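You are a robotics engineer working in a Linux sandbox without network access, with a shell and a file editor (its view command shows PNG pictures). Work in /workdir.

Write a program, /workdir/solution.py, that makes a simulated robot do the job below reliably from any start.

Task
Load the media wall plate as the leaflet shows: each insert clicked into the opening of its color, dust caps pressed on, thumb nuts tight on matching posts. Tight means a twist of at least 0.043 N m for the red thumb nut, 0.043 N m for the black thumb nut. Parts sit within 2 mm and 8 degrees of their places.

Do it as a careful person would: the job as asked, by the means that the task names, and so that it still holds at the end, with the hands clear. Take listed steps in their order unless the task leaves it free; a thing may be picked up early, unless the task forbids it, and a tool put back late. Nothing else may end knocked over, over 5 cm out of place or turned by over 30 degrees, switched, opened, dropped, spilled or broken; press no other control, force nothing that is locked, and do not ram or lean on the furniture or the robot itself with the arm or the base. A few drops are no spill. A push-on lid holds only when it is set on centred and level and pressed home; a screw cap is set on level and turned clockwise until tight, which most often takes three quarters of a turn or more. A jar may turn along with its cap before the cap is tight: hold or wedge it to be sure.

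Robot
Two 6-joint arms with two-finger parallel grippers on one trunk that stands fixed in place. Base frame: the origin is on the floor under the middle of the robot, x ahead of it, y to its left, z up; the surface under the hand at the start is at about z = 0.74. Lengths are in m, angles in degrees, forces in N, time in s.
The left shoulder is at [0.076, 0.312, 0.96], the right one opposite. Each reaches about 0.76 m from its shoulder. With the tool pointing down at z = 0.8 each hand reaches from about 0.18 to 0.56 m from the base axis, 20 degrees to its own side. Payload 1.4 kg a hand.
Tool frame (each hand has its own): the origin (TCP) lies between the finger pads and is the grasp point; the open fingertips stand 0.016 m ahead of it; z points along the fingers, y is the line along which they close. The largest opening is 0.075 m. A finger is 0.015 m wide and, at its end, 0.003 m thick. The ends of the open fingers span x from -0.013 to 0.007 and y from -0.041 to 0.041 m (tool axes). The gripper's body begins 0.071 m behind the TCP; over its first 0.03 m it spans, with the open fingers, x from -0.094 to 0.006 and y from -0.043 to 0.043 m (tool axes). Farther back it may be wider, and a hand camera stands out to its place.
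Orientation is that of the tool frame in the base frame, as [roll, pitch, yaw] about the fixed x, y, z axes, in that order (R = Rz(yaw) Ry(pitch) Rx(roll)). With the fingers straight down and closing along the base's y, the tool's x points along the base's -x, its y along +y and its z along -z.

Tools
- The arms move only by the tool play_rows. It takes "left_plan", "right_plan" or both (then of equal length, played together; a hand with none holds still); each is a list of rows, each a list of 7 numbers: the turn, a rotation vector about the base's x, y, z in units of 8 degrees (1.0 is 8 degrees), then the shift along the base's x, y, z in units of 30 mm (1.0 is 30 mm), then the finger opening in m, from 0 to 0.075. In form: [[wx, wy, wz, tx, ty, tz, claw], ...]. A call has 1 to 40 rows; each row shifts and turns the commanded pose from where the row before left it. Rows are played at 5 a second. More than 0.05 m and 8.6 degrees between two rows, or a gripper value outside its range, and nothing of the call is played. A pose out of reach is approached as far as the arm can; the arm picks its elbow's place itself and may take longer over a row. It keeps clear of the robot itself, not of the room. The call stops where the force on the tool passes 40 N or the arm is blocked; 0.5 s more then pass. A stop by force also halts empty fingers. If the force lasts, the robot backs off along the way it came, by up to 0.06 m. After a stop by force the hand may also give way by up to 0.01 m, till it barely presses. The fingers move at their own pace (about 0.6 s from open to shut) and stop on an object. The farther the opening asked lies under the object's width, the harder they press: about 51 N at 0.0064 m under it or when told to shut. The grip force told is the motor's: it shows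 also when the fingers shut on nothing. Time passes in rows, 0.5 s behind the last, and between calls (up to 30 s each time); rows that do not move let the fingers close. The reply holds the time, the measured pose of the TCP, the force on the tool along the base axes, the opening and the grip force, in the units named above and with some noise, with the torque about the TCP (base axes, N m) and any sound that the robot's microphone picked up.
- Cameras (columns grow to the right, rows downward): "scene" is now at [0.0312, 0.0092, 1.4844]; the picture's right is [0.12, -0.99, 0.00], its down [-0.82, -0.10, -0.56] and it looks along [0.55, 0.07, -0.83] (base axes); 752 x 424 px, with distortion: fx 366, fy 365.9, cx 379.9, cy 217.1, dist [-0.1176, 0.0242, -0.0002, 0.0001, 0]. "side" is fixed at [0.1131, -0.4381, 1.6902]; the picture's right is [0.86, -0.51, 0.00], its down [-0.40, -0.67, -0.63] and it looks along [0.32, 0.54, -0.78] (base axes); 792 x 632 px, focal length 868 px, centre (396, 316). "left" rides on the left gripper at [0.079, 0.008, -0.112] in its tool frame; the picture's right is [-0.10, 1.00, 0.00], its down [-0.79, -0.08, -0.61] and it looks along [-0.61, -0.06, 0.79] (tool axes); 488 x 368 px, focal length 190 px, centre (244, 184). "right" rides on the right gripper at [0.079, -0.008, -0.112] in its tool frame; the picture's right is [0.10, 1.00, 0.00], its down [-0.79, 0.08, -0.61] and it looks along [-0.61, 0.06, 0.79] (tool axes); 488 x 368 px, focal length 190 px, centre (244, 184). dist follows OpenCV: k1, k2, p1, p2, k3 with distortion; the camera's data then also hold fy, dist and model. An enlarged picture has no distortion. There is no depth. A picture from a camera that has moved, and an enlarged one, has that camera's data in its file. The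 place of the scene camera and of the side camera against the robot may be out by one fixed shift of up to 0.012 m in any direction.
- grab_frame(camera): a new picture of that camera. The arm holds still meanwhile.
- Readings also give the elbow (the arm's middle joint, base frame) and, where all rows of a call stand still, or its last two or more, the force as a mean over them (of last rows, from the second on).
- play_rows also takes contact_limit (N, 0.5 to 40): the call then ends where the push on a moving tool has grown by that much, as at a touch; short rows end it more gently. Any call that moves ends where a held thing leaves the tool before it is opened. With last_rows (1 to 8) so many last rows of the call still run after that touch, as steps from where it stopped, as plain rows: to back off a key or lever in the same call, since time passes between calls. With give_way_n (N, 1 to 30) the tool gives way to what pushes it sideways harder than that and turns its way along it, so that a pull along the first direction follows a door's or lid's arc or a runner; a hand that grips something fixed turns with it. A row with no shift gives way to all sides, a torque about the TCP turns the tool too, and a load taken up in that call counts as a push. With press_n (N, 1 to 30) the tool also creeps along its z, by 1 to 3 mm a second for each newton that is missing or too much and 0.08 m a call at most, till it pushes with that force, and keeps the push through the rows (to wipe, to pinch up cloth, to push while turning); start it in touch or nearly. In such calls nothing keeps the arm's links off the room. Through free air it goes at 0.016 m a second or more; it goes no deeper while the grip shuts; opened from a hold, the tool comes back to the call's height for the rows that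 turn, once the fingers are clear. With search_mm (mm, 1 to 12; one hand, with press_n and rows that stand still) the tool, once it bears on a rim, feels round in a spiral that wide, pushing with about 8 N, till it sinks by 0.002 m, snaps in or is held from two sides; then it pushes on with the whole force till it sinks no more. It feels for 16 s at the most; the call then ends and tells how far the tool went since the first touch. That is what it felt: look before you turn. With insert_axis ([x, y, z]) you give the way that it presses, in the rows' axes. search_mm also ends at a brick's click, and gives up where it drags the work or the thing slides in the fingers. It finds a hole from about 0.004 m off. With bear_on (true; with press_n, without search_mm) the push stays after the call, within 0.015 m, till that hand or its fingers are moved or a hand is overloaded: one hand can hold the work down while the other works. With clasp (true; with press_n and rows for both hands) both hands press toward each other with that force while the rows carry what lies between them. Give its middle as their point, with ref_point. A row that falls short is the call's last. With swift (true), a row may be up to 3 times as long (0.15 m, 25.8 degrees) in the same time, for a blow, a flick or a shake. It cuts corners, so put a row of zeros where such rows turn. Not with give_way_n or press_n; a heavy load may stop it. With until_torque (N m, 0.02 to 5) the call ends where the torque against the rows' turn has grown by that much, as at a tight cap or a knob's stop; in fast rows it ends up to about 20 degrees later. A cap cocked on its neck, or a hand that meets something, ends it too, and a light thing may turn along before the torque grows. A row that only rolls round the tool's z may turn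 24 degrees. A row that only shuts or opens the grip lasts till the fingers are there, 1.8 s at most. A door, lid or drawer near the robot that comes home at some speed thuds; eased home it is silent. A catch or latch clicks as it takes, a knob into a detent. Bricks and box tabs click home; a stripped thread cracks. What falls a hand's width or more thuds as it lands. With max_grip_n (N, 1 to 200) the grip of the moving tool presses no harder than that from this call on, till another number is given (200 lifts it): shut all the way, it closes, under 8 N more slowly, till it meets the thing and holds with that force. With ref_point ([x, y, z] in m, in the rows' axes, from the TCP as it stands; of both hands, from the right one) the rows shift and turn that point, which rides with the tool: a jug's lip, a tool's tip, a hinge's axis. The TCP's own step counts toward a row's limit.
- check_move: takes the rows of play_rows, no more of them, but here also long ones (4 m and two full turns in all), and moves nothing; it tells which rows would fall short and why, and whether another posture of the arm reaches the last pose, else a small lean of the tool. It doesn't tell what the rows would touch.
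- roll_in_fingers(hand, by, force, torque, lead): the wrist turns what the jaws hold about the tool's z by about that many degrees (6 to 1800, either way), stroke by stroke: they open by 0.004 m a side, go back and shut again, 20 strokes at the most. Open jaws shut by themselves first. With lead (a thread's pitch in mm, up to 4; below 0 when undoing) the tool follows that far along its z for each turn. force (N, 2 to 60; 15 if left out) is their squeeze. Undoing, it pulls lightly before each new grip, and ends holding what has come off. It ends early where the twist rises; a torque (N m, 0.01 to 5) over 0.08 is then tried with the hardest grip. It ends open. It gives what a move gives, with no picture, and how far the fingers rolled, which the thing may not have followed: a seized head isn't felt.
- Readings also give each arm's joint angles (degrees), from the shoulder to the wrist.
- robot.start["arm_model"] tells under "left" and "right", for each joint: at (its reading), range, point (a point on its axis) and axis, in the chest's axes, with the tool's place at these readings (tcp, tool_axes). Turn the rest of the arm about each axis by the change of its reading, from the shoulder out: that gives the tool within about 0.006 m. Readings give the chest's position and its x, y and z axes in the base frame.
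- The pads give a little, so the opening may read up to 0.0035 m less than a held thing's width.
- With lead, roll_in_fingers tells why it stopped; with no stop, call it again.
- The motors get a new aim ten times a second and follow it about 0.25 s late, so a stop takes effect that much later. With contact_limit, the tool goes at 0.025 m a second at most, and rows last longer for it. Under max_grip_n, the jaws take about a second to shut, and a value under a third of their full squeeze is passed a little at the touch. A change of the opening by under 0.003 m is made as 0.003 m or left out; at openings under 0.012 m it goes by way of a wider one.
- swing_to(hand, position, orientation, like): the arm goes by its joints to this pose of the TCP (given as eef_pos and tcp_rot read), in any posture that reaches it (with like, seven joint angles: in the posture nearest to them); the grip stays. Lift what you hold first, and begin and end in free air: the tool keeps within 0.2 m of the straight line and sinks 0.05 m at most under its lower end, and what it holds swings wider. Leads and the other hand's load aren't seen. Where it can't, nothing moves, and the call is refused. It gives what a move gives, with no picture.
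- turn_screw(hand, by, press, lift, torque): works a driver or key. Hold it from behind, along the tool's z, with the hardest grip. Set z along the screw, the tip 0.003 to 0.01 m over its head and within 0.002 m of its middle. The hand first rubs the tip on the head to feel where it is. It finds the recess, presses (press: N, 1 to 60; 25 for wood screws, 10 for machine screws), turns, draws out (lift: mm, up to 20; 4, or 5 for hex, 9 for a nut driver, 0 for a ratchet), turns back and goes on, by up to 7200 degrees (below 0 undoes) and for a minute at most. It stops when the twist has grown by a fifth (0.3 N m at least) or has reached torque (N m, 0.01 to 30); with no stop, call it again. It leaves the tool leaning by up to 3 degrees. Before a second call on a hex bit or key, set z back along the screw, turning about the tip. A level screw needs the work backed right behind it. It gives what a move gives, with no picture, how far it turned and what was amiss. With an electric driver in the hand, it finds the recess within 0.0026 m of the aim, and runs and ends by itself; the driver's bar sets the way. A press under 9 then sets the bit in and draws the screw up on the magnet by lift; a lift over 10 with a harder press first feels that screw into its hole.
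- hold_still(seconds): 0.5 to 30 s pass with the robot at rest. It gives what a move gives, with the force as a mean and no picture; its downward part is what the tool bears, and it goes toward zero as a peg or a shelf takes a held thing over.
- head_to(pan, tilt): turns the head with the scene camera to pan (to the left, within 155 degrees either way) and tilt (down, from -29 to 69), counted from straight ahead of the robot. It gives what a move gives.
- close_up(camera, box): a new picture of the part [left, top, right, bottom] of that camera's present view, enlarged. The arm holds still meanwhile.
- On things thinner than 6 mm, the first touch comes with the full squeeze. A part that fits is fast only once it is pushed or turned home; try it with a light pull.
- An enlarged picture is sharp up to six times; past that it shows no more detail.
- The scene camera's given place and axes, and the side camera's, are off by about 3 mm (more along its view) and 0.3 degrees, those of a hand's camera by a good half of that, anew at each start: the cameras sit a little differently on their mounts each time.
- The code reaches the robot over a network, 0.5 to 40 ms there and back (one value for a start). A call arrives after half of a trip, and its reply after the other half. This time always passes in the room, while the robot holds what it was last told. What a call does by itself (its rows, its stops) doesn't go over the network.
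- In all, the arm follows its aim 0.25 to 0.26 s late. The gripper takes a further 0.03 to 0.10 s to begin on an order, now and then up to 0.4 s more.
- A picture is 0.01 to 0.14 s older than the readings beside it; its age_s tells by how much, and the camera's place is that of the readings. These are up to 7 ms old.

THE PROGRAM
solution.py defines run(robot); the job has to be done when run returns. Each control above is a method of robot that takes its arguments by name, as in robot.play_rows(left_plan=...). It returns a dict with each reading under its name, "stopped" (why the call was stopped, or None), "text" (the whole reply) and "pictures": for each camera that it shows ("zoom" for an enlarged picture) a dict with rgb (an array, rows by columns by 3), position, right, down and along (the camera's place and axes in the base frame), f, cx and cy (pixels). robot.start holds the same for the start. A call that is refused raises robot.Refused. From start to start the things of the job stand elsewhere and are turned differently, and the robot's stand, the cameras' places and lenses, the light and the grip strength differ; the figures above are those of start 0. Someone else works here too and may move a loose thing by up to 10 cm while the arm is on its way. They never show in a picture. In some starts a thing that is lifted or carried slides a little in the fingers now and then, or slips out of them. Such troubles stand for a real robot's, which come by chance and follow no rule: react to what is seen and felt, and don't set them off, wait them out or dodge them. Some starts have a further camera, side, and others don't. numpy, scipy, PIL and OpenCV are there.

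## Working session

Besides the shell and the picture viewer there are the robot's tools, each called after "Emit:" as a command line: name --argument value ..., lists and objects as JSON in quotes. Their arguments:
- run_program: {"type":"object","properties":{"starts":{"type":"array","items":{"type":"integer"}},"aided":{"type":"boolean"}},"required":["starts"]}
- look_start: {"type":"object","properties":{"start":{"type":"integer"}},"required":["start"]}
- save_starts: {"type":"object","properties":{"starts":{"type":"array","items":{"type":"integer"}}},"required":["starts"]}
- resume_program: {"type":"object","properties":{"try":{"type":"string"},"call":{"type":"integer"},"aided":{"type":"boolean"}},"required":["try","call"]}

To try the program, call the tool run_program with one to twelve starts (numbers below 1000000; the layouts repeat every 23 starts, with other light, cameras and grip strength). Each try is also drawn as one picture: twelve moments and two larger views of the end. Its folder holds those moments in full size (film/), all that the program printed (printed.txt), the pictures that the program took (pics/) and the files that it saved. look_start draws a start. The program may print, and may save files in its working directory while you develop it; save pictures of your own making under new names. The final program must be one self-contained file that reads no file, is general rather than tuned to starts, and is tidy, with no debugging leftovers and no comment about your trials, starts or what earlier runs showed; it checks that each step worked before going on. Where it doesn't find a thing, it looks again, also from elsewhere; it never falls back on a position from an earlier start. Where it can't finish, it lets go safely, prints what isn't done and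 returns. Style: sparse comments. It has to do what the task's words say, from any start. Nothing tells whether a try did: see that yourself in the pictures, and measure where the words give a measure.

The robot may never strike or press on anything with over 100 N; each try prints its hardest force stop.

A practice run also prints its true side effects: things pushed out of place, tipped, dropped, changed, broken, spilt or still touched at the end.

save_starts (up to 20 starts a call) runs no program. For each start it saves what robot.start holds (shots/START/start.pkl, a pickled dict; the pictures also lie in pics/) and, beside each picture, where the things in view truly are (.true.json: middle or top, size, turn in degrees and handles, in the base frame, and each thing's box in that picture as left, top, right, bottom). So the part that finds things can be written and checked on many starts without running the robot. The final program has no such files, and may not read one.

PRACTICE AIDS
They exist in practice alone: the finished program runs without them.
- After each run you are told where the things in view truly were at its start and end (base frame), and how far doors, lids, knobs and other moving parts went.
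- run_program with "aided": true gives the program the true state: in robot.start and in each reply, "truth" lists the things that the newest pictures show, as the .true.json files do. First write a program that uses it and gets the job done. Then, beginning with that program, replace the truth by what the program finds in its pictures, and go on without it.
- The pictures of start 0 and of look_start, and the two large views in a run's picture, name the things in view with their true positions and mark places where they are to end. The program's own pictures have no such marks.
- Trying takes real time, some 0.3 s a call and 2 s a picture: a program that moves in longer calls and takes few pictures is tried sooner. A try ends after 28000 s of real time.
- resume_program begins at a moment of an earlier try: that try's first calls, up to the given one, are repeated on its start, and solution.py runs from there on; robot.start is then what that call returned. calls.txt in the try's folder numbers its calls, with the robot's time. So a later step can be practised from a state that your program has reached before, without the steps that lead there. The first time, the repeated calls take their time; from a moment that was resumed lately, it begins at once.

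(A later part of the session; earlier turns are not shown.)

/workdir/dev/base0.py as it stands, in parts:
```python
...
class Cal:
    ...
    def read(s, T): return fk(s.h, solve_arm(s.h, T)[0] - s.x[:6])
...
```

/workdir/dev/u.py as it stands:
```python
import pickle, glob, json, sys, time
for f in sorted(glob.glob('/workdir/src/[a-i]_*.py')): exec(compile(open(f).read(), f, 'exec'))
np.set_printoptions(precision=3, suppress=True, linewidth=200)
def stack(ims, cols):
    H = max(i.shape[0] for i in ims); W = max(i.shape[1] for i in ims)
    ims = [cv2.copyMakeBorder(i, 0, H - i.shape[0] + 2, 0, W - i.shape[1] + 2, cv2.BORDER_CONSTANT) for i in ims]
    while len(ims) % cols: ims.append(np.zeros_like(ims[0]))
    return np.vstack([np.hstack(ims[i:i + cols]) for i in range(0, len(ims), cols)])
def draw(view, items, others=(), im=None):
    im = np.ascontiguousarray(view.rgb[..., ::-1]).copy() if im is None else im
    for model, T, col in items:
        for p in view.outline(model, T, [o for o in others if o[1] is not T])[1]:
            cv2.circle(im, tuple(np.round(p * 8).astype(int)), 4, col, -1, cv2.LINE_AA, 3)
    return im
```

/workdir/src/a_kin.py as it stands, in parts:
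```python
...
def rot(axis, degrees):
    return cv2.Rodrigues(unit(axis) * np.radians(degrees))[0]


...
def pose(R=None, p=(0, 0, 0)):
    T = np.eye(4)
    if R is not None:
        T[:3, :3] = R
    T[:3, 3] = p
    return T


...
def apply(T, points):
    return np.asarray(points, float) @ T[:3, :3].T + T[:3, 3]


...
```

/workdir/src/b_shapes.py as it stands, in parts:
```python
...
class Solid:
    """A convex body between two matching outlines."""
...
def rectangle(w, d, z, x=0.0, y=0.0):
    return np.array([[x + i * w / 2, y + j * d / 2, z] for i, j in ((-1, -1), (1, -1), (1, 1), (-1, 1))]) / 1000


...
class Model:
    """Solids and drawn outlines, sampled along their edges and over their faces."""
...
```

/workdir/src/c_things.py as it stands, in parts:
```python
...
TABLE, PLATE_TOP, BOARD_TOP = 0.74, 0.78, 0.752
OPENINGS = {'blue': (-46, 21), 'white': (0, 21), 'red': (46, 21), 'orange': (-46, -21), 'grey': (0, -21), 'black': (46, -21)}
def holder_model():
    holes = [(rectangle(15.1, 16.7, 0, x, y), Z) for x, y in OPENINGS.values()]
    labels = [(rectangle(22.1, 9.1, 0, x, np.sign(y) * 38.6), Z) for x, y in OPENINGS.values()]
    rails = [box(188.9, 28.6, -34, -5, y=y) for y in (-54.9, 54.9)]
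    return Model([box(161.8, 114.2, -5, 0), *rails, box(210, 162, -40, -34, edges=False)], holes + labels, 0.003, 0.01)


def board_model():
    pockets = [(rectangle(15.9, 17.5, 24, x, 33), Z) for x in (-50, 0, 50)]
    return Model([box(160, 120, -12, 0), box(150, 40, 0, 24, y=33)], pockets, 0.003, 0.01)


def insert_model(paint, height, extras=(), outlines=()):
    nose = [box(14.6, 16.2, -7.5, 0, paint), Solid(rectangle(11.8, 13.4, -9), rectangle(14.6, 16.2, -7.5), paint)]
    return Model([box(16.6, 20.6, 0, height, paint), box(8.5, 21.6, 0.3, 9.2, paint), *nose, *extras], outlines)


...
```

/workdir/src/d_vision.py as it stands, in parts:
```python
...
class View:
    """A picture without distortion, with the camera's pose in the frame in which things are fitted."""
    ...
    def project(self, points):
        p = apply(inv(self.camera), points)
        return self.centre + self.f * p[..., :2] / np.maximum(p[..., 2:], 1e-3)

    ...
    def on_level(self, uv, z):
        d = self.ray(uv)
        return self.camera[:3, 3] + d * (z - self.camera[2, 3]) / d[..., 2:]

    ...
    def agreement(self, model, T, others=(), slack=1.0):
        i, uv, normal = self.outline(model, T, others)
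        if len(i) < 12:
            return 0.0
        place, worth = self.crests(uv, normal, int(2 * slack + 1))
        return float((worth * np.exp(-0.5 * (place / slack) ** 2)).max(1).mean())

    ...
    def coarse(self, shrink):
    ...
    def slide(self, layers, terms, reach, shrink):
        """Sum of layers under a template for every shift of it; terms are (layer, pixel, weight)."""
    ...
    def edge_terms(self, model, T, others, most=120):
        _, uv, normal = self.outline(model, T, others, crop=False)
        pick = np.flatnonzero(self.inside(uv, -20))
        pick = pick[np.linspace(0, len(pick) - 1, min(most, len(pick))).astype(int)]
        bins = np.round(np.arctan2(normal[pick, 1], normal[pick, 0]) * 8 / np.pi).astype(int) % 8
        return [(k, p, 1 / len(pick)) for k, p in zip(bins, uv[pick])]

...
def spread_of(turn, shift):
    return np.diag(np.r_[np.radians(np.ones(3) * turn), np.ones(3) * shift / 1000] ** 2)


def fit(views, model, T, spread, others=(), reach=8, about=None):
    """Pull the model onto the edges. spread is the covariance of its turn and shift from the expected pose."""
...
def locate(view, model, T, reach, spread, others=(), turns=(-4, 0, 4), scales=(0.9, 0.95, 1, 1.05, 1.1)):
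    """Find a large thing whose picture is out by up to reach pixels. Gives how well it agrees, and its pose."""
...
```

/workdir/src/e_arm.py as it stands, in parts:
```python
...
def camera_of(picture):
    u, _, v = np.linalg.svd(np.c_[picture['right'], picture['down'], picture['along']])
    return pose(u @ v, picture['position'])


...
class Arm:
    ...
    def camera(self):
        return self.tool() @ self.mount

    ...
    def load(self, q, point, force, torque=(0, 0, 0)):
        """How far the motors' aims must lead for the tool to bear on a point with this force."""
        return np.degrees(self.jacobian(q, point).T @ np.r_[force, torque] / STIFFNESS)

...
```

View /tmp/a.png

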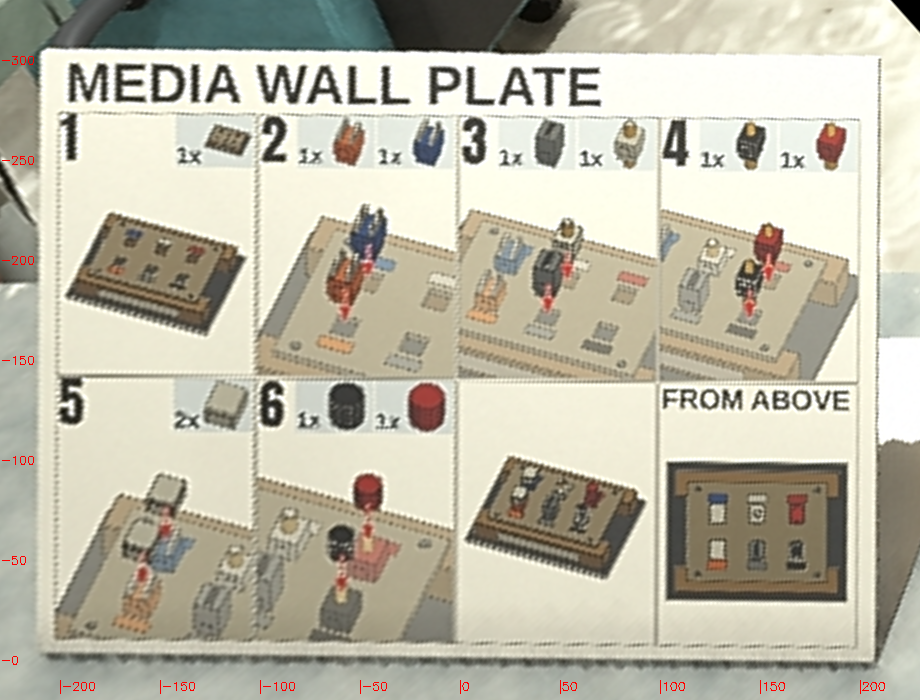

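Emit:
run_program --starts '[1,2,14,15,16,17,18,19,23,28,32,35]' --aided true

```text
start 1: the program ran to its end; ended at 38 s after 37 calls; force stops 0; side effects: none; picture: runs/017_start1/film.png
truly, at the start (base frame, m): wall plate holder middle [0.551, 0.005, 0.76], turned -94.0 degrees; grey video coupler middle [0.572, 0.3, 0.783], turned -90.0 degrees; orange data jack middle [0.572, 0.25, 0.782], turned -90.0 degrees; blue data jack middle [0.572, 0.2, 0.782], turned -90.0 degrees; black speaker post middle [0.572, -0.16, 0.778], turned -90.0 degrees; white coax coupler middle [0.469, -0.2, 0.748], turned 82.0 degrees; red speaker post middle [0.439, -0.173, 0.748], turned -95.0 degrees; dust cap middle [0.604, 0.165, 0.752], turned -148.0 degrees; dust cap middle [0.49, 0.215, 0.758], turned 37.0 degrees; red thumb nut middle [0.526, -0.2, 0.76], turned -124.0 degrees; black thumb nut middle [0.51, -0.24, 0.76], turned -90.0 degrees; jack parts board middle [0.54, 0.25, 0.758], turned -90.0 degrees
truly, at the end (base frame, m): wall plate holder middle [0.551, 0.005, 0.76], turned -94.0 degrees; grey video coupler middle [0.572, 0.3, 0.783], turned -90.0 degrees; orange data jack middle [0.572, 0.25, 0.782], turned -90.0 degrees; blue data jack middle [0.572, 0.2, 0.782], turned -90.0 degrees; black speaker post middle [0.572, -0.16, 0.778], turned -90.0 degrees; white coax coupler middle [0.469, -0.2, 0.748], turned 82.0 degrees; red speaker post middle [0.439, -0.173, 0.748], turned -95.0 degrees; dust cap middle [0.604, 0.165, 0.752], turned -148.0 degrees; dust cap middle [0.49, 0.215, 0.758], turned 37.0 degrees; red thumb nut middle [0.526, -0.2, 0.76], turned -124.0 degrees; black thumb nut middle [0.51, -0.24, 0.76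], turned -90.0 degrees; jack parts board middle [0.54, 0.25, 0.758], turned -90.0 degrees; post parts board middle [0.54, -0.21, 0.758], turned -90.0 degrees

start 2: the program ran to its end; ended at 38 s after 37 calls; force stops 0; side effects: none; picture: runs/017_start2/film.png
truly, at the start (base frame, m): wall plate holder middle [0.549, 0.037, 0.76], turned -96.0 degrees; grey video coupler middle [0.572, 0.3, 0.783], turned -90.0 degrees; orange data jack middle [0.572, 0.25, 0.782], turned -90.0 degrees; blue data jack middle [0.572, 0.2, 0.782], turned -90.0 degrees; black speaker post middle [0.481, -0.182, 0.76], turned 177.0 degrees; white coax coupler middle [0.617, -0.237, 0.75], turned 4.0 degrees; red speaker post middle [0.491, -0.116, 0.748], turned -155.0 degrees; dust cap middle [0.581, 0.345, 0.749], turned 176.0 degrees; dust cap middle [0.487, 0.275, 0.758], turned -32.0 degrees; red thumb nut middle [0.567, -0.341, 0.747], turned 159.0 degrees; black thumb nut middle [0.519, -0.198, 0.76], turned -110.0 degrees; jack parts board middle [0.54, 0.25, 0.758], turned -90.0 degrees; post parts board middle [0.54, -0.21, 0.758], turned -90.0 degrees
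truly, at the end (base frame, m): wall plate holder middle [0.549, 0.037, 0.76], turned -96.0 degrees; grey video coupler middle [0.572, 0.3, 0.783], turned -90.0 degrees; orange data jack middle [0.572, 0.25, 0.782], turned -90.0 degrees; blue data jack middle [0.572, 0.2, 0.782], turned -90.0 degrees; black speaker post middle [0.481, -0.182, 0.76], turned 177.0 degrees; white coax coupler middle [0.617, -0.237, 0.75], turned 4.0 degrees; red speaker post middle [0.491, -0.116, 0.748], turned -155.0 degrees; dust cap middle [0.581, 0.345, 0.749], turned 176.0 degrees; dust cap middle [0.487, 0.275, 0.758], turned -32.0 degrees; red thumb nut middle [0.567, -0.341, 0.747], turned 159.0 degrees; black thumb nut middle [0.519, -0.198, 0.76], turned -110.0 degrees; jack parts board middle [0.54, 0.25, 0.758], turned -90.0 degrees; post parts board middle [0.54, -0.21, 0.758], turned -90.0 degrees

start 14: the program ran to its end; ended at 38 s after 37 calls; force stops 0; side effects: none; picture: runs/017_start14/film.png
truly, at the start (base frame, m): wall plate holder middle [0.544, -0.08, 0.76], turned -86.0 degrees; grey video coupler middle [0.564, 0.232, 0.783], turned -81.0 degrees; orange data jack middle [0.572, 0.183, 0.782], turned -81.0 degrees; blue data jack middle [0.58, 0.134, 0.782], turned -81.0 degrees; black speaker post middle [0.533, -0.25, 0.76], turned 57.0 degrees; white coax coupler middle [0.619, -0.327, 0.75], turned -31.0 degrees; red speaker post middle [0.572, -0.36, 0.778], turned -90.0 degrees; dust cap middle [0.471, 0.17, 0.753], turned 63.0 degrees; dust cap middle [0.47, 0.076, 0.746], turned 56.0 degrees; red thumb nut middle [0.52, -0.289, 0.76], turned 76.0 degrees; black thumb nut middle [0.51, -0.34, 0.76], turned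 -90.0 degrees; jack parts board middle [0.541, 0.178, 0.758], turned -81.0 degrees; post parts board middle [0.54, -0.31, 0.758], turned -90.0 degrees
truly, at the end (base frame, m): wall plate holder middle [0.544, -0.08, 0.76], turned -86.0 degrees; grey video coupler middle [0.564, 0.232, 0.783], turned -81.0 degrees; orange data jack middle [0.572, 0.183, 0.782], turned -81.0 degrees; blue data jack middle [0.58, 0.134, 0.782], turned -81.0 degrees; black speaker post middle [0.533, -0.25, 0.76], turned 57.0 degrees; white coax coupler middle [0.619, -0.327, 0.75], turned -31.0 degrees; red speaker post middle [0.572, -0.36, 0.778], turned -90.0 degrees; dust cap middle [0.471, 0.17, 0.753], turned 63.0 degrees; dust cap middle [0.47, 0.076, 0.746], turned 56.0 degrees; red thumb nut middle [0.52, -0.289, 0.76], turned 76.0 degrees; black thumb nut middle [0.51, -0.34, 0.76], turned -90.0 degrees; post parts board middle [0.54, -0.31, 0.758], turned -90.0 degrees; jack parts board middle [0.541, 0.178, 0.758], turned -81.0 degrees

start 15: the program ran to its end; ended at 37 s after 37 calls; force stops 0; side effects: none; picture: runs/017_start15/film.png
truly, at the start (base frame, m): wall plate holder middle [0.54, 0.02, 0.76], turned -90.0 degrees; grey video coupler middle [0.572, 0.3, 0.783], turned -90.0 degrees; orange data jack middle [0.572, 0.25, 0.782], turned -90.0 degrees; blue data jack middle [0.572, 0.2, 0.782], turned -90.0 degrees; black speaker post middle [0.545, -0.1, 0.75], turned 113.0 degrees; white coax coupler middle [0.649, -0.206, 0.748], turned 42.0 degrees; red speaker post middle [0.572, -0.26, 0.778], turned -90.0 degrees; dust cap middle [0.469, 0.338, 0.749], turned 180.0 degrees; dust cap middle [0.46, 0.258, 0.749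], turned -129.0 degrees; red thumb nut middle [0.472, -0.22, 0.748], turned -47.0 degrees; black thumb nut middle [0.51, -0.24, 0.76], turned -90.0 degrees; jack parts board middle [0.54, 0.25, 0.758], turned -90.0 degrees; post parts board middle [0.54, -0.21, 0.758], turned -90.0 degrees
truly, at the end (base frame, m): wall plate holder middle [0.54, 0.02, 0.76], turned -90.0 degrees; grey video coupler middle [0.572, 0.3, 0.783], turned -90.0 degrees; orange data jack middle [0.572, 0.25, 0.782], turned -90.0 degrees; blue data jack middle [0.572, 0.2, 0.782], turned -90.0 degrees; black speaker post middle [0.545, -0.1, 0.75], turned 113.0 degrees; white coax coupler middle [0.649, -0.206, 0.748], turned 42.0 degrees; red speaker post middle [0.572, -0.26, 0.778], turned -90.0 degrees; dust cap middle [0.469, 0.338, 0.749], turned 180.0 degrees; dust cap middle [0.46, 0.258, 0.749], turned -129.0 degrees; red thumb nut middle [0.472, -0.22, 0.748], turned -47.0 degrees; black thumb nut middle [0.51, -0.24, 0.76], turned -90.0 degrees; jack parts board middle [0.54, 0.25, 0.758], turned -90.0 degrees; post parts board middle [0.54, -0.21, 0.758], turned -90.0 degrees

start 16: the program ran to its end; ended at 41 s after 37 calls; force stops 0; side effects: none; picture: runs/017_start16/film.png
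truly, at the start (base frame, m): wall plate holder middle [0.591, -0.002, 0.76], turned -87.0 degrees; grey video coupler middle [0.569, 0.307, 0.783], turned -88.0 degrees; orange data jack middle [0.571, 0.257, 0.782], turned -88.0 degrees; blue data jack middle [0.573, 0.207, 0.782], turned -88.0 degrees; black speaker post middle [0.513, -0.141, 0.76], turned 154.0 degrees; white coax coupler middle [0.572, -0.21, 0.779], turned -90.0 degrees; red speaker post middle [0.532, -0.219, 0.76], turned 71.0 degrees; dust cap middle [0.483, 0.364, 0.746], turned 88.0 degrees; dust cap middle [0.641, 0.285, 0.746], turned -110.0 degrees; red thumb nut middle [0.611, -0.16, 0.747], turned 44.0 degrees; black thumb nut middle [0.487, -0.217, 0.76], turned -109.0 degrees; jack parts board middle [0.539, 0.256, 0.758], turned -88.0 degrees; post parts board middle [0.54, -0.21, 0.758], turned -90.0 degrees
truly, at the end (base frame, m): wall plate holder middle [0.591, -0.002, 0.76], turned -87.0 degrees; grey video coupler middle [0.569, 0.307, 0.783], turned -88.0 degrees; orange data jack middle [0.571, 0.257, 0.782], turned -88.0 degrees; blue data jack middle [0.573, 0.207, 0.782], turned -88.0 degrees; black speaker post middle [0.513, -0.141, 0.76], turned 154.0 degrees; white coax coupler middle [0.572, -0.21, 0.779], turned -90.0 degrees; red speaker post middle [0.532, -0.219, 0.76], turned 71.0 degrees; dust cap middle [0.483, 0.364, 0.746], turned 88.0 degrees; dust cap middle [0.641, 0.285, 0.746], turned -110.0 degrees; red thumb nut middle [0.611, -0.16, 0.747], turned 44.0 degrees; black thumb nut middle [0.487, -0.217, 0.76], turned -109.0 degrees; jack parts board middle [0.539, 0.256, 0.758], turned -88.0 degrees; post parts board middle [0.54, -0.21,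 0.758], turned -90.0 degrees

start 17: the program ran to its end; ended at 38 s after 37 calls; force stops 0; side effects: none; picture: runs/017_start17/film.png
truly, at the start (base frame, m): wall plate holder middle [0.541, -0.036, 0.76], turned -86.0 degrees; grey video coupler middle [0.572, 0.249, 0.783], turned -92.0 degrees; orange data jack middle [0.57, 0.199, 0.782], turned -92.0 degrees; blue data jack middle [0.568, 0.149, 0.782], turned -92.0 degrees; black speaker post middle [0.499, -0.192, 0.76], turned -12.0 degrees; white coax coupler middle [0.625, -0.263, 0.748], turned -88.0 degrees; red speaker post middle [0.572, -0.31, 0.778], turned -90.0 degrees; dust cap middle [0.486, 0.297, 0.749], turned -136.0 degrees; dust cap middle [0.512, 0.234, 0.758], turned -149.0 degrees; red thumb nut middle [0.461, -0.272, 0.747], turned -90.0 degrees; black thumb nut middle [0.51, -0.29, 0.76], turned -90.0 degrees; jack parts board middle [0.538, 0.201, 0.758], turned -92.0 degrees; post parts board middle [0.54, -0.26, 0.758], turned -90.0 degrees
truly, at the end (base frame, m): wall plate holder middle [0.541, -0.036, 0.76], turned -86.0 degrees; grey video coupler middle [0.572, 0.249, 0.783], turned -92.0 degrees; orange data jack middle [0.57, 0.199, 0.782], turned -92.0 degrees; blue data jack middle [0.568, 0.149, 0.782], turned -92.0 degrees; black speaker post middle [0.499, -0.192, 0.76], turned -12.0 degrees; white coax coupler middle [0.625, -0.263, 0.748], turned -88.0 degrees; red speaker post middle [0.572, -0.31, 0.778], turned -90.0 degrees; dust cap middle [0.486, 0.297, 0.749], turned -136.0 degrees; dust cap middle [0.512, 0.234, 0.758], turned -149.0 degrees; red thumb nut middle [0.461, -0.272, 0.747], turned -90.0 degrees;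 black thumb nut middle [0.51, -0.29, 0.76], turned -90.0 degrees; post parts board middle [0.54, -0.26, 0.758], turned -90.0 degrees; jack parts board middle [0.538, 0.201, 0.758], turned -92.0 degrees

start 18: the program ran to its end; ended at 40 s after 37 calls; force stops 0; side effects: none; picture: runs/017_start18/film.png
truly, at the start (base frame, m): wall plate holder middle [0.578, 0.013, 0.76], turned -93.0 degrees; grey video coupler middle [0.572, 0.3, 0.783], turned -90.0 degrees; orange data jack middle [0.572, 0.25, 0.782], turned -90.0 degrees; blue data jack middle [0.572, 0.2, 0.782], turned -90.0 degrees; black speaker post middle [0.534, -0.14, 0.76], turned -2.0 degrees; white coax coupler middle [0.572, -0.21, 0.779], turned -90.0 degrees; red speaker post middle [0.494, -0.132, 0.76], turned 107.0 degrees; dust cap middle [0.528, 0.337, 0.754], turned 145.0 degrees; dust cap middle [0.458, 0.208, 0.749], turned 62.0 degrees; red thumb nut middle [0.509, -0.21, 0.76], turned -124.0 degrees; black thumb nut middle [0.61, -0.198, 0.748], turned -146.0 degrees; jack parts board middle [0.54, 0.25, 0.758], turned -90.0 degrees; post parts board middle [0.54, -0.21, 0.758], turned -90.0 degrees
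truly, at the end (base frame, m): wall plate holder middle [0.578, 0.013, 0.76], turned -93.0 degrees; grey video coupler middle [0.572, 0.3, 0.783], turned -90.0 degrees; orange data jack middle [0.572, 0.25, 0.782], turned -90.0 degrees; blue data jack middle [0.572, 0.2, 0.782], turned -90.0 degrees; black speaker post middle [0.534, -0.14, 0.76], turned -2.0 degrees; white coax coupler middle [0.572, -0.21, 0.779], turned -90.0 degrees; red speaker post middle [0.494, -0.132, 0.76], turned 107.0 degrees; dust cap middle [0.528, 0.337, 0.754], turned 145.0 degrees; dust cap middle [0.458, 0.208, 0.749], turned 62.0 degrees; red thumb nut middle [0.509, -0.21, 0.76], turned -124.0 degrees; black thumb nut middle [0.61, -0.198, 0.748], turned -146.0 degrees; jack parts board middle [0.54, 0.25, 0.758], turned -90.0 degrees; post parts board middle [0.54, -0.21, 0.758], turned -90.0 degrees

start 19: the program ran to its end; ended at 39 s after 37 calls; force stops 0; side effects: none; picture: runs/017_start19/film.png
truly, at the start (base frame, m): wall plate holder middle [0.552, 0.077, 0.76], turned -97.0 degrees; grey video coupler middle [0.583, 0.347, 0.783], turned -92.0 degrees; orange data jack middle [0.582, 0.297, 0.782], turned -92.0 degrees; blue data jack middle [0.58, 0.247, 0.782], turned -92.0 degrees; black speaker post middle [0.465, -0.174, 0.752], turned -178.0 degrees; white coax coupler middle [0.572, -0.16, 0.779], turned -90.0 degrees; red speaker post middle [0.572, -0.21, 0.778], turned -90.0 degrees; dust cap middle [0.472, 0.33, 0.746], turned 0.0 degrees; dust cap middle [0.501, 0.256, 0.758], turned 145.0 degrees; red thumb nut middle [0.528, -0.106, 0.76], turned 103.0 degrees; black thumb nut middle [0.51, -0.19, 0.76], turned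 -90.0 degrees; jack parts board middle [0.55, 0.298, 0.758], turned -92.0 degrees
truly, at the end (base frame, m): wall plate holder middle [0.552, 0.077, 0.76], turned -97.0 degrees; grey video coupler middle [0.583, 0.347, 0.783], turned -92.0 degrees; orange data jack middle [0.582, 0.297, 0.782], turned -92.0 degrees; blue data jack middle [0.58, 0.247, 0.782], turned -92.0 degrees; black speaker post middle [0.465, -0.174, 0.752], turned -178.0 degrees; white coax coupler middle [0.572, -0.16, 0.779], turned -90.0 degrees; red speaker post middle [0.572, -0.21, 0.778], turned -90.0 degrees; dust cap middle [0.472, 0.33, 0.746], turned 0.0 degrees; dust cap middle [0.501, 0.256, 0.758], turned 145.0 degrees; red thumb nut middle [0.528, -0.106, 0.76], turned 103.0 degrees; black thumb nut middle [0.51, -0.19, 0.76], turned -90.0 degrees; jack parts board middle [0.55, 0.298, 0.758], turned -92.0 degrees; post parts board middle [0.54, -0.16, 0.758], turned -90.0 degrees

start 23: the program ran to its end; ended at 38 s after 37 calls; force stops 0; side effects: none; picture: runs/017_start23/film.png
truly, at the start (base frame, m): wall plate holder middle [0.55, 0.063, 0.76], turned -81.0 degrees; grey video coupler middle [0.564, 0.361, 0.783], turned -88.0 degrees; orange data jack middle [0.566, 0.311, 0.782], turned -88.0 degrees; blue data jack middle [0.568, 0.261, 0.782], turned -88.0 degrees; black speaker post middle [0.642, -0.134, 0.748], turned -106.0 degrees; white coax coupler middle [0.532, -0.164, 0.76], turned 93.0 degrees; red speaker post middle [0.644, -0.179, 0.748], turned 82.0 degrees; dust cap middle [0.567, 0.219, 0.752], turned -10.0 degrees; dust cap middle [0.534, 0.362, 0.758], turned 4.0 degrees; red thumb nut middle [0.438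, -0.155, 0.748], turned 10.0 degrees; black thumb nut middle [0.485, -0.091, 0.76], turned 163.0 degrees; jack parts board middle [0.534, 0.31, 0.758], turned -88.0 degrees
truly, at the end (base frame, m): wall plate holder middle [0.55, 0.063, 0.76], turned -81.0 degrees; grey video coupler middle [0.564, 0.361, 0.783], turned -88.0 degrees; orange data jack middle [0.566, 0.311, 0.782], turned -88.0 degrees; blue data jack middle [0.568, 0.261, 0.782], turned -88.0 degrees; black speaker post middle [0.642, -0.134, 0.748], turned -106.0 degrees; white coax coupler middle [0.532, -0.164, 0.76], turned 93.0 degrees; red speaker post middle [0.644, -0.179, 0.748], turned 82.0 degrees; dust cap middle [0.567, 0.219, 0.752], turned -10.0 degrees; dust cap middle [0.534, 0.362, 0.758], turned 4.0 degrees; red thumb nut middle [0.438, -0.155, 0.748], turned 10.0 degrees; black thumb nut middle [0.485, -0.091, 0.76], turned 163.0 degrees; jack parts board middle [0.534, 0.31, 0.758], turned -88.0 degrees; post parts board middle [0.54, -0.16, 0.758], turned -90.0 degrees

start 28: the program ran to its end; ended at 37 s after 37 calls; force stops 0; side effects: none; picture: runs/017_start28/film.png
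truly, at the start (base frame, m): wall plate holder middle [0.544, -0.019, 0.76], turned -85.0 degrees; grey video coupler middle [0.58, 0.247, 0.783], turned -102.0 degrees; orange data jack middle [0.569, 0.198, 0.782], turned -102.0 degrees; blue data jack middle [0.559, 0.149, 0.782], turned -102.0 degrees; black speaker post middle [0.526, -0.222, 0.76], turned -75.0 degrees; white coax coupler middle [0.505, -0.164, 0.751], turned 85.0 degrees; red speaker post middle [0.615, -0.275, 0.748], turned 92.0 degrees; dust cap middle [0.604, 0.141, 0.746], turned -144.0 degrees; dust cap middle [0.502, 0.182, 0.758], turned -102.0 degrees; red thumb nut middle [0.482, -0.214, 0.76], turned 8.0 degrees; black thumb nut middle [0.51, -0.29, 0.76], turned -90.0 degrees; jack parts board middle [0.538, 0.205, 0.758], turned -102.0 degrees
truly, at the end (base frame, m): wall plate holder middle [0.544, -0.019, 0.76], turned -85.0 degrees; grey video coupler middle [0.58, 0.247, 0.783], turned -102.0 degrees; orange data jack middle [0.569, 0.198, 0.782], turned -102.0 degrees; blue data jack middle [0.559, 0.149, 0.782], turned -102.0 degrees; black speaker post middle [0.526, -0.222, 0.76], turned -75.0 degrees; white coax coupler middle [0.505, -0.164, 0.751], turned 85.0 degrees; red speaker post middle [0.615, -0.275, 0.748], turned 92.0 degrees; dust cap middle [0.604, 0.141, 0.746], turned -144.0 degrees; dust cap middle [0.502, 0.182, 0.758], turned -102.0 degrees; red thumb nut middle [0.482, -0.214, 0.76], turned 8.0 degrees; black thumb nut middle [0.51, -0.29, 0.76], turned -90.0 degrees; post parts board middle [0.54, -0.26, 0.758], turned -90.0 degrees; jack parts board middle [0.538, 0.205, 0.758], turned -102.0 degrees

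start 32: the program ran to its end; ended at 41 s after 37 calls; force stops 0; side effects: none; picture: runs/017_start32/film.png
truly, at the start (base frame, m): wall plate holder middle [0.548, 0.135, 0.76], turned -82.0 degrees; grey video coupler middle [0.572, 0.4, 0.783], turned -90.0 degrees; orange data jack middle [0.572, 0.35, 0.782], turned -90.0 degrees; blue data jack middle [0.572, 0.3, 0.782], turned -90.0 degrees; black speaker post middle [0.489, -0.091, 0.76], turned 148.0 degrees; white coax coupler middle [0.625, -0.117, 0.75], turned -17.0 degrees; red speaker post middle [0.621, -0.218, 0.75], turned -49.0 degrees; dust cap middle [0.484, 0.408, 0.758], turned -144.0 degrees; dust cap middle [0.461, 0.297, 0.749], turned -107.0 degrees; red thumb nut middle [0.503, -0.041, 0.76], turned 80.0 degrees; black thumb nut middle [0.51, -0.14, 0.76], turned -90.0 degrees; jack parts board middle [0.54, 0.35, 0.758], turned -90.0 degrees
truly, at the end (base frame, m): wall plate holder middle [0.548, 0.135, 0.76], turned -82.0 degrees; grey video coupler middle [0.572, 0.4, 0.783], turned -90.0 degrees; orange data jack middle [0.572, 0.35, 0.782], turned -90.0 degrees; blue data jack middle [0.572, 0.3, 0.782], turned -90.0 degrees; black speaker post middle [0.489, -0.091, 0.76], turned 148.0 degrees; white coax coupler middle [0.625, -0.117, 0.75], turned -17.0 degrees; red speaker post middle [0.621, -0.218, 0.75], turned -49.0 degrees; dust cap middle [0.484, 0.408, 0.758], turned -144.0 degrees; dust cap middle [0.461, 0.297, 0.749], turned -107.0 degrees; red thumb nut middle [0.503, -0.041, 0.76], turned 80.0 degrees; black thumb nut middle [0.51, -0.14, 0.76], turned -90.0 degrees; jack parts board middle [0.54, 0.35, 0.758], turned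 -90.0 degrees; post parts board middle [0.54, -0.11, 0.758], turned -90.0 degrees

start 35: the program ran to its end; ended at 39 s after 37 calls; force stops 0; side effects: none; picture: runs/017_start35/film.png
truly, at the start (base frame, m): wall plate holder middle [0.561, 0.028, 0.76], turned -88.0 degrees; grey video coupler middle [0.534, 0.329, 0.783], turned -68.0 degrees; orange data jack middle [0.552, 0.283, 0.782], turned -68.0 degrees; blue data jack middle [0.571, 0.236, 0.782], turned -68.0 degrees; black speaker post middle [0.527, -0.142, 0.76], turned -28.0 degrees; white coax coupler middle [0.611, -0.221, 0.748], turned -93.0 degrees; red speaker post middle [0.453, -0.139, 0.75], turned -174.0 degrees; dust cap middle [0.478, 0.329, 0.758], turned 175.0 degrees; dust cap middle [0.52, 0.202, 0.758], turned -175.0 degrees; red thumb nut middle [0.461, -0.218, 0.747], turned -104.0 degrees; black thumb nut middle [0.608, -0.293, 0.748], turned -112.0 degrees; jack parts board middle [0.523, 0.271, 0.758], turned -68.0 degrees; post parts board middle [0.54, -0.21, 0.758], turned -90.0 degrees
truly, at the end (base frame, m): wall plate holder middle [0.561, 0.028, 0.76], turned -88.0 degrees; grey video coupler middle [0.534, 0.329, 0.783], turned -68.0 degrees; orange data jack middle [0.552, 0.283, 0.782], turned -68.0 degrees; blue data jack middle [0.571, 0.236, 0.782], turned -68.0 degrees; black speaker post middle [0.527, -0.142, 0.76], turned -28.0 degrees; white coax coupler middle [0.611, -0.221, 0.748], turned -93.0 degrees; red speaker post middle [0.453, -0.139, 0.75], turned -174.0 degrees; dust cap middle [0.478, 0.329, 0.758], turned 175.0 degrees; dust cap middle [0.52, 0.202, 0.758], turned -175.0 degrees; red thumb nut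 middle [0.461, -0.218, 0.747], turned -104.0 degrees; black thumb nut middle [0.608, -0.293, 0.748], turned -112.0 degrees; jack parts board middle [0.523, 0.271, 0.758], turned -68.0 degrees; post parts board middle [0.54, -0.21, 0.758], turned -90.0 degrees
```

```bash
cd /workdir
python3 - <<'E'
s=open('/workdir/src/c_things.py').read()
s=s.replace('''def insert_model(''','''def leaflet_model():
    lean = rot(X, 59)
    card = Solid(rectangle(420, 300, -3, y=150) @ lean.T, rectangle(420, 300, 0, y=150) @ lean.T)
    frames = [rectangle(100, 132, 0, x, y) for x in (-150, -50, 50, 150) for y in (75, 207)] + [rectangle(90, 68, 0, 150, 65)]
    return Model([card], [(frame @ lean.T, lean[:, 2]) for frame in frames], 0.006, 0.05)


def insert_model(''',1)
open('/workdir/src/c_things.py','w').write(s)
E
cat > /tmp/t4.py <<'E'
exec(open('/workdir/dev/u.py').read())
def scan(view, model, z, xs, ys, others=()):
    found = []
    for x, y, yaw in itertools.product(xs, ys, range(-125, -54, 5)):
        T = pose(rot(Z, yaw), (x, y, z))
        reach = 0.085 * view.f / np.linalg.norm(T[:3, 3] - view.camera[:3, 3])
        total, r = view.slide(view.coarse(2), view.edge_terms(model, T, (), 160), reach, 2)
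        v, u = np.unravel_index(total.argmax(), total.shape)
        found.append((total[v, u], pose(T[:3, :3], view.on_level(view.project(T[:3, 3]) + (np.array([u, v]) - r) * 2, z))))
    fits = []
    for sc, T in sorted(found, key=lambda f: -f[0]):
        if all(np.linalg.norm(T[:3, 3] - H[:3, 3]) > 0.02 for _, H, _ in fits):
            for w in (6, 4): T = fit([view], model, T, spread_of((0.1, 0.1, 4), np.array((8, 8, 0.5))), others, w)
            fits.append((view.agreement(model, T, others), T, sc))
            if len(fits) == 4: break
    return sorted(fits, key=lambda f: -f[0])
H,B,L=holder_model(),board_model(),leaflet_model(); ims=[]
def desc(f): return '%.2f(%.2f) %s %.0f'%(f[0],f[2],(f[1][:2,3]*1000).round(),np.degrees(np.arctan2(f[1][1,0],f[1][0,0])))
for f in sorted(glob.glob('runs/017_start*/data.pkl')):
    d=pickle.load(open(f,'rb')); v=View(d['over'],camera_of(d['over'])); t0=time.time()
    h=scan(v,H,PLATE_TOP,(0.45,0.6),np.arange(-0.3,0.31,0.15)); b=scan(v,B,BOARD_TOP,(0.45,0.6),np.arange(-0.4,0.51,0.15)); l=scan(v,L,TABLE,(0.72,),np.arange(-0.3,0.31,0.15))
    print(f[14:16],'%.1fs'%(time.time()-t0),'H',desc(h[0]),'%.2f'%h[1][0],'| B',desc(b[0]),desc(b[1]),'%.2f'%b[2][0],'| L',desc(l[0]),'%.2f'%l[1][0])
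    ims.append(draw(v,[(H,h[0][1],(0,255,0)),(B,b[0][1],(0,0,255)),(B,b[1][1],(0,0,255)),(L,l[0][1],(255,0,0))]))
cv2.imwrite('/tmp/a.png',stack(ims[:4],2))
E
python3 /tmp/t4.py
```

```text
1/ 1.6s H 0.74(0.53) [553.  17.] -94 0.44 | B 0.65(0.54) [ 543. -200.] -90 0.49(0.48) [541. 262.] -90 0.42 | L 0.47(0.41) [700.  58.] -94 0.36
14 1.7s H 0.67(0.53) [548. -71.] -86 0.24 | B 0.60(0.55) [ 543. -300.] -90 0.48(0.48) [541. 187.] -81 0.28 | L 0.47(0.42) [702.   3.] -84 0.44
15 1.6s H 0.69(0.54) [540.   5.] -90 0.23 | B 0.60(0.57) [ 539. -223.] -90 0.50(0.52) [540. 233.] -90 0.34 | L 0.47(0.41) [695. -20.] -82 0.34
16 1.8s H 0.73(0.58) [587.   9.] -87 0.35 | B 0.62(0.53) [ 533. -197.] -90 0.50(0.51) [534. 266.] -88 0.42 | L 0.49(0.44) [696.  62.] -92 0.37
17 1.6s H 0.74(0.50) [527. -42.] -86 0.44 | B 0.64(0.54) [ 523. -265.] -90 0.50(0.48) [524. 195.] -93 0.29 | L 0.48(0.43) [683. -38.] -87 0.47
18 1.7s H 0.72(0.55) [584.  16.] -93 0.44 | B 0.58(0.49) [ 545. -208.] -90 0.51(0.50) [545. 255.] -90 0.35 | L 0.46(0.41) [705. 102.] -86 0.37
19 1.6s H 0.68(0.58) [555.  83.] -97 0.25 | B 0.55(0.54) [ 541. -154.] -90 0.51(0.50) [553. 305.] -92 0.26 | L 0.47(0.45) [718. 164.] -90 0.38
2/ 1.6s H 0.71(0.55) [557.  32.] -96 0.42 | B 0.65(0.57) [ 547. -215.] -90 0.49(0.50) [546. 244.] -90 0.36 | L 0.49(0.41) [704.  18.] -95 0.33
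23 1.6s H 0.73(0.56) [557.  65.] -81 0.21 | B 0.62(0.58) [ 547. -159.] -90 0.48(0.48) [539. 311.] -88 0.36 | L 0.51(0.44) [699. 155.] -90 0.36
28 1.5s H 0.70(0.53) [536. -28.] -85 0.43 | B 0.62(0.55) [ 530. -267.] -90 0.51(0.51) [528. 196.] -102 0.35 | L 0.50(0.46) [698.  58.] -90 0.38
32 1.6s H 0.71(0.56) [556. 134.] -82 0.43 | B 0.58(0.57) [ 547. -110.] -90 0.52(0.50) [548. 349.] -90 0.30 | L 0.49(0.41) [721. 249.] -86 0.31
35 1.7s H 0.73(0.54) [549.  23.] -88 0.45 | B 0.66(0.57) [ 528. -214.] -90 0.51(0.51) [508. 263.] -68 0.36 | L 0.51(0.47) [688. 140.] -91 0.39
```

View /tmp/a.png

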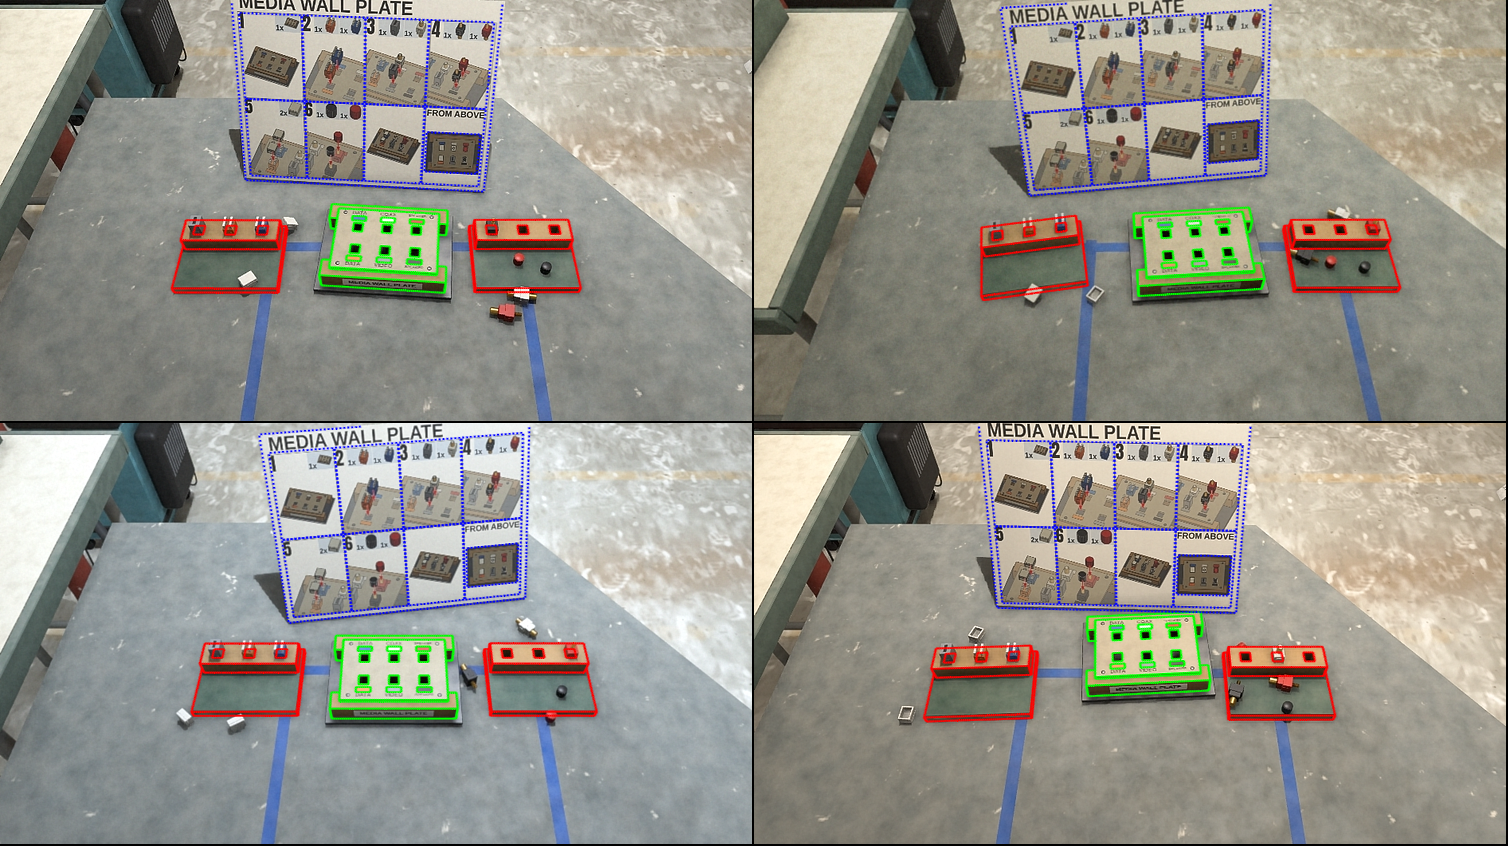

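```bash
cd /workdir && cat > /tmp/t5.py <<'E'
exec(open('/workdir/dev/u.py').read())
H,B=holder_model(),board_model()
def samp(v,p,r=2):
    u,w=np.round(v.project(np.array(p))).astype(int); return np.median(v.rgb[w-r:w+r+1,u-r:u+r+1].reshape(-1,3),0)
np.set_printoptions(precision=2)
crops=[]
for f in sorted(glob.glob('runs/017_start*/data.pkl')):
    d=pickle.load(open(f,'rb')); t=[t for t in d['truth'] if 'holder' in t['name']][0]; P0=pose(rot(Z,t['yaw']),(*t['centre'][:2],.78))
    for nm,pic in (('S',d['tiles'][1]),('L',d['hand'][0][1]),('R',d['hand'][3][1])):
        v=View(pic,camera_of(pic)); sc,P=locate(v,H,P0,100,spread_of(3,20))
        plate=np.median([samp(v,apply(P,(x,y,0))) for x in (-.023,.023,.07,-.07) for y in (-.02,0,.02)],0)
        labs=[samp(v,apply(P,np.array([x,np.sign(y)*38.6,0])/1000))/plate for x,y in OPENINGS.values()]
        if nm=='S' or f[14:16] in('14','16','28'): print(f[14:16],nm,'%.2f'%sc,plate.astype(int),*labs, 'tbl',samp(v,apply(P,(0,-.1,-.04)),6)/plate if nm=='S' else '')
        if nm=='S': shift=P[:3,3]-P0[:3,3]
    row=[]
    for t in sorted(d['truth'],key=lambda t:t['name']):
        if t['size'][0]>.1 or 'leaf' in t['name']: continue
        c=np.array(t['centre'])+shift; best=None
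        for pic in d['tiles']:
            v=View.__new__(View); v.camera=camera_of(pic); v.f=pic['f']; v.centre=np.array([pic['cx'],pic['cy']]); uv=v.project(c); m=min(*uv,*(np.array([752,421])-uv))
            if best is None or m>best[0]: best=(m,pic,uv)
        row.append(cv2.getRectSubPix(best[1]['rgb'][...,::-1].copy(),(110,90),tuple(map(float,best[2]))))
    crops+=row[:10]+[np.zeros((90,110,3),np.uint8)]*(10-len(row))
cv2.imwrite('/tmp/a.png',cv2.resize(stack(crops,10),None,fx=1.3,fy=1.3,interpolation=cv2.INTER_CUBIC))
E
python3 /tmp/t5.py
```

```text
1/ S 0.75 [222 208 182] [0.48 0.69 1.2 ] [1.15 1.22 1.4 ] [1.1  0.53 0.57] [1.15 0.82 0.62] [0.85 0.92 1.07] [0.55 0.59 0.66] tbl [0.66 0.71 0.78]
14 S 0.73 [213 200 166] [0.51 0.71 1.21] [1.1  1.15 1.37] [1.06 0.53 0.56] [1.09 0.84 0.71] [0.86 0.92 1.08] [0.53 0.56 0.62] tbl [nan nan nan]
14 L 0.72 [202 198 165] [0.48 0.69 1.23] [1.13 1.2  1.42] [1.09 0.45 0.47] [1.14 0.88 0.76] [0.83 0.89 1.05] [0.41 0.41 0.47] tbl 
14 R 0.67 [228 213 184] [0.42 0.67 1.21] [1.11 1.19 1.38] [1.1  0.49 0.51] [1.11 0.79 0.54] [0.82 0.89 1.05] [0.53 0.57 0.65] tbl 
15 S 0.74 [233 229 214] [0.5  0.71 1.17] [1.09 1.11 1.19] [1.08 0.57 0.6 ] [1.09 0.85 0.69] [0.87 0.93 1.07] [0.57 0.61 0.69] tbl [nan nan nan]
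16 S 0.75 [240 220 184] [0.48 0.69 1.22] [1.06 1.15 1.38] [1.06 0.52 0.55] [1.06 0.84 0.68] [0.86 0.92 1.08] [0.53 0.55 0.62] tbl [0.67 0.71 0.79]
16 L 0.69 [231 212 174] [0.48 0.69 1.24] [1.1  1.2  1.45] [1.09 0.46 0.47] [1.1  0.89 0.78] [0.85 0.91 1.07] [0.42 0.43 0.49] tbl 
16 R 0.67 [229 207 165] [0.43 0.67 1.26] [1.11 1.23 1.47] [1.1  0.48 0.5 ] [1.11 0.81 0.57] [0.83 0.91 1.08] [0.54 0.56 0.65] tbl 
17 S 0.75 [234 226 203] [0.52 0.72 1.19] [1.09 1.13 1.26] [1.08 0.55 0.59] [1.08 0.85 0.7 ] [0.86 0.92 1.07] [0.57 0.6  0.69] tbl [nan nan nan]
18 S 0.76 [222 216 193] [0.48 0.69 1.2 ] [1.12 1.16 1.32] [1.08 0.52 0.56] [1.12 0.83 0.65] [0.85 0.91 1.06] [0.53 0.57 0.64] tbl [0.66 0.72 0.8 ]
19 S 0.75 [237 225 196] [0.46 0.69 1.2 ] [1.07 1.13 1.3 ] [1.07 0.54 0.58] [1.07 0.82 0.58] [0.84 0.91 1.07] [0.54 0.58 0.66] tbl [0.67 0.73 0.8 ]
2/ S 0.72 [228 210 179] [0.47 0.69 1.21] [1.12 1.21 1.41] [1.1  0.55 0.58] [1.11 0.82 0.63] [0.85 0.91 1.07] [0.56 0.59 0.68] tbl [0.7  0.74 0.82]
23 S 0.72 [255 236 191] [0.51 0.69 1.2 ] [1.   1.08 1.33] [1.   0.53 0.58] [1.   0.84 0.69] [0.91 0.92 1.07] [0.6  0.58 0.66] tbl [0.71 0.72 0.8 ]
28 S 0.75 [180 174 150] [0.48 0.7  1.19] [1.19 1.24 1.39] [1.11 0.53 0.57] [1.2  0.83 0.63] [0.85 0.93 1.07] [0.54 0.58 0.66] tbl [nan nan nan]
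28 L 0.70 [205 202 175] [0.47 0.7  1.24] [1.23 1.26 1.45] [1.12 0.45 0.46] [1.24 0.88 0.72] [0.83 0.9  1.06] [0.41 0.43 0.5 ] tbl 
28 R 0.62 [183 183 159] [0.4  0.65 1.23] [1.25 1.29 1.45] [1.15 0.48 0.5 ] [1.26 0.77 0.45] [0.81 0.89 1.06] [0.51 0.54 0.62] tbl 
32 S 0.73 [207 197 169] [0.46 0.68 1.21] [1.13 1.21 1.39] [1.08 0.52 0.56] [1.13 0.82 0.62] [0.85 0.92 1.07] [0.53 0.56 0.64] tbl [0.69 0.74 0.82]
35 S 0.74 [201 187 166] [0.47 0.69 1.2 ] [1.18 1.24 1.36] [1.1  0.52 0.56] [1.19 0.82 0.61] [0.85 0.92 1.08] [0.54 0.57 0.66] tbl [nan nan nan]
numpy/_core/fromnumeric.py:3860: RuntimeWarning: Mean of empty slice.
  return _methods._mean(a, axis=axis, dtype=dtype,
numpy/_core/_methods.py:136: RuntimeWarning: invalid value encountered in divide
  ret = um.true_divide(
```

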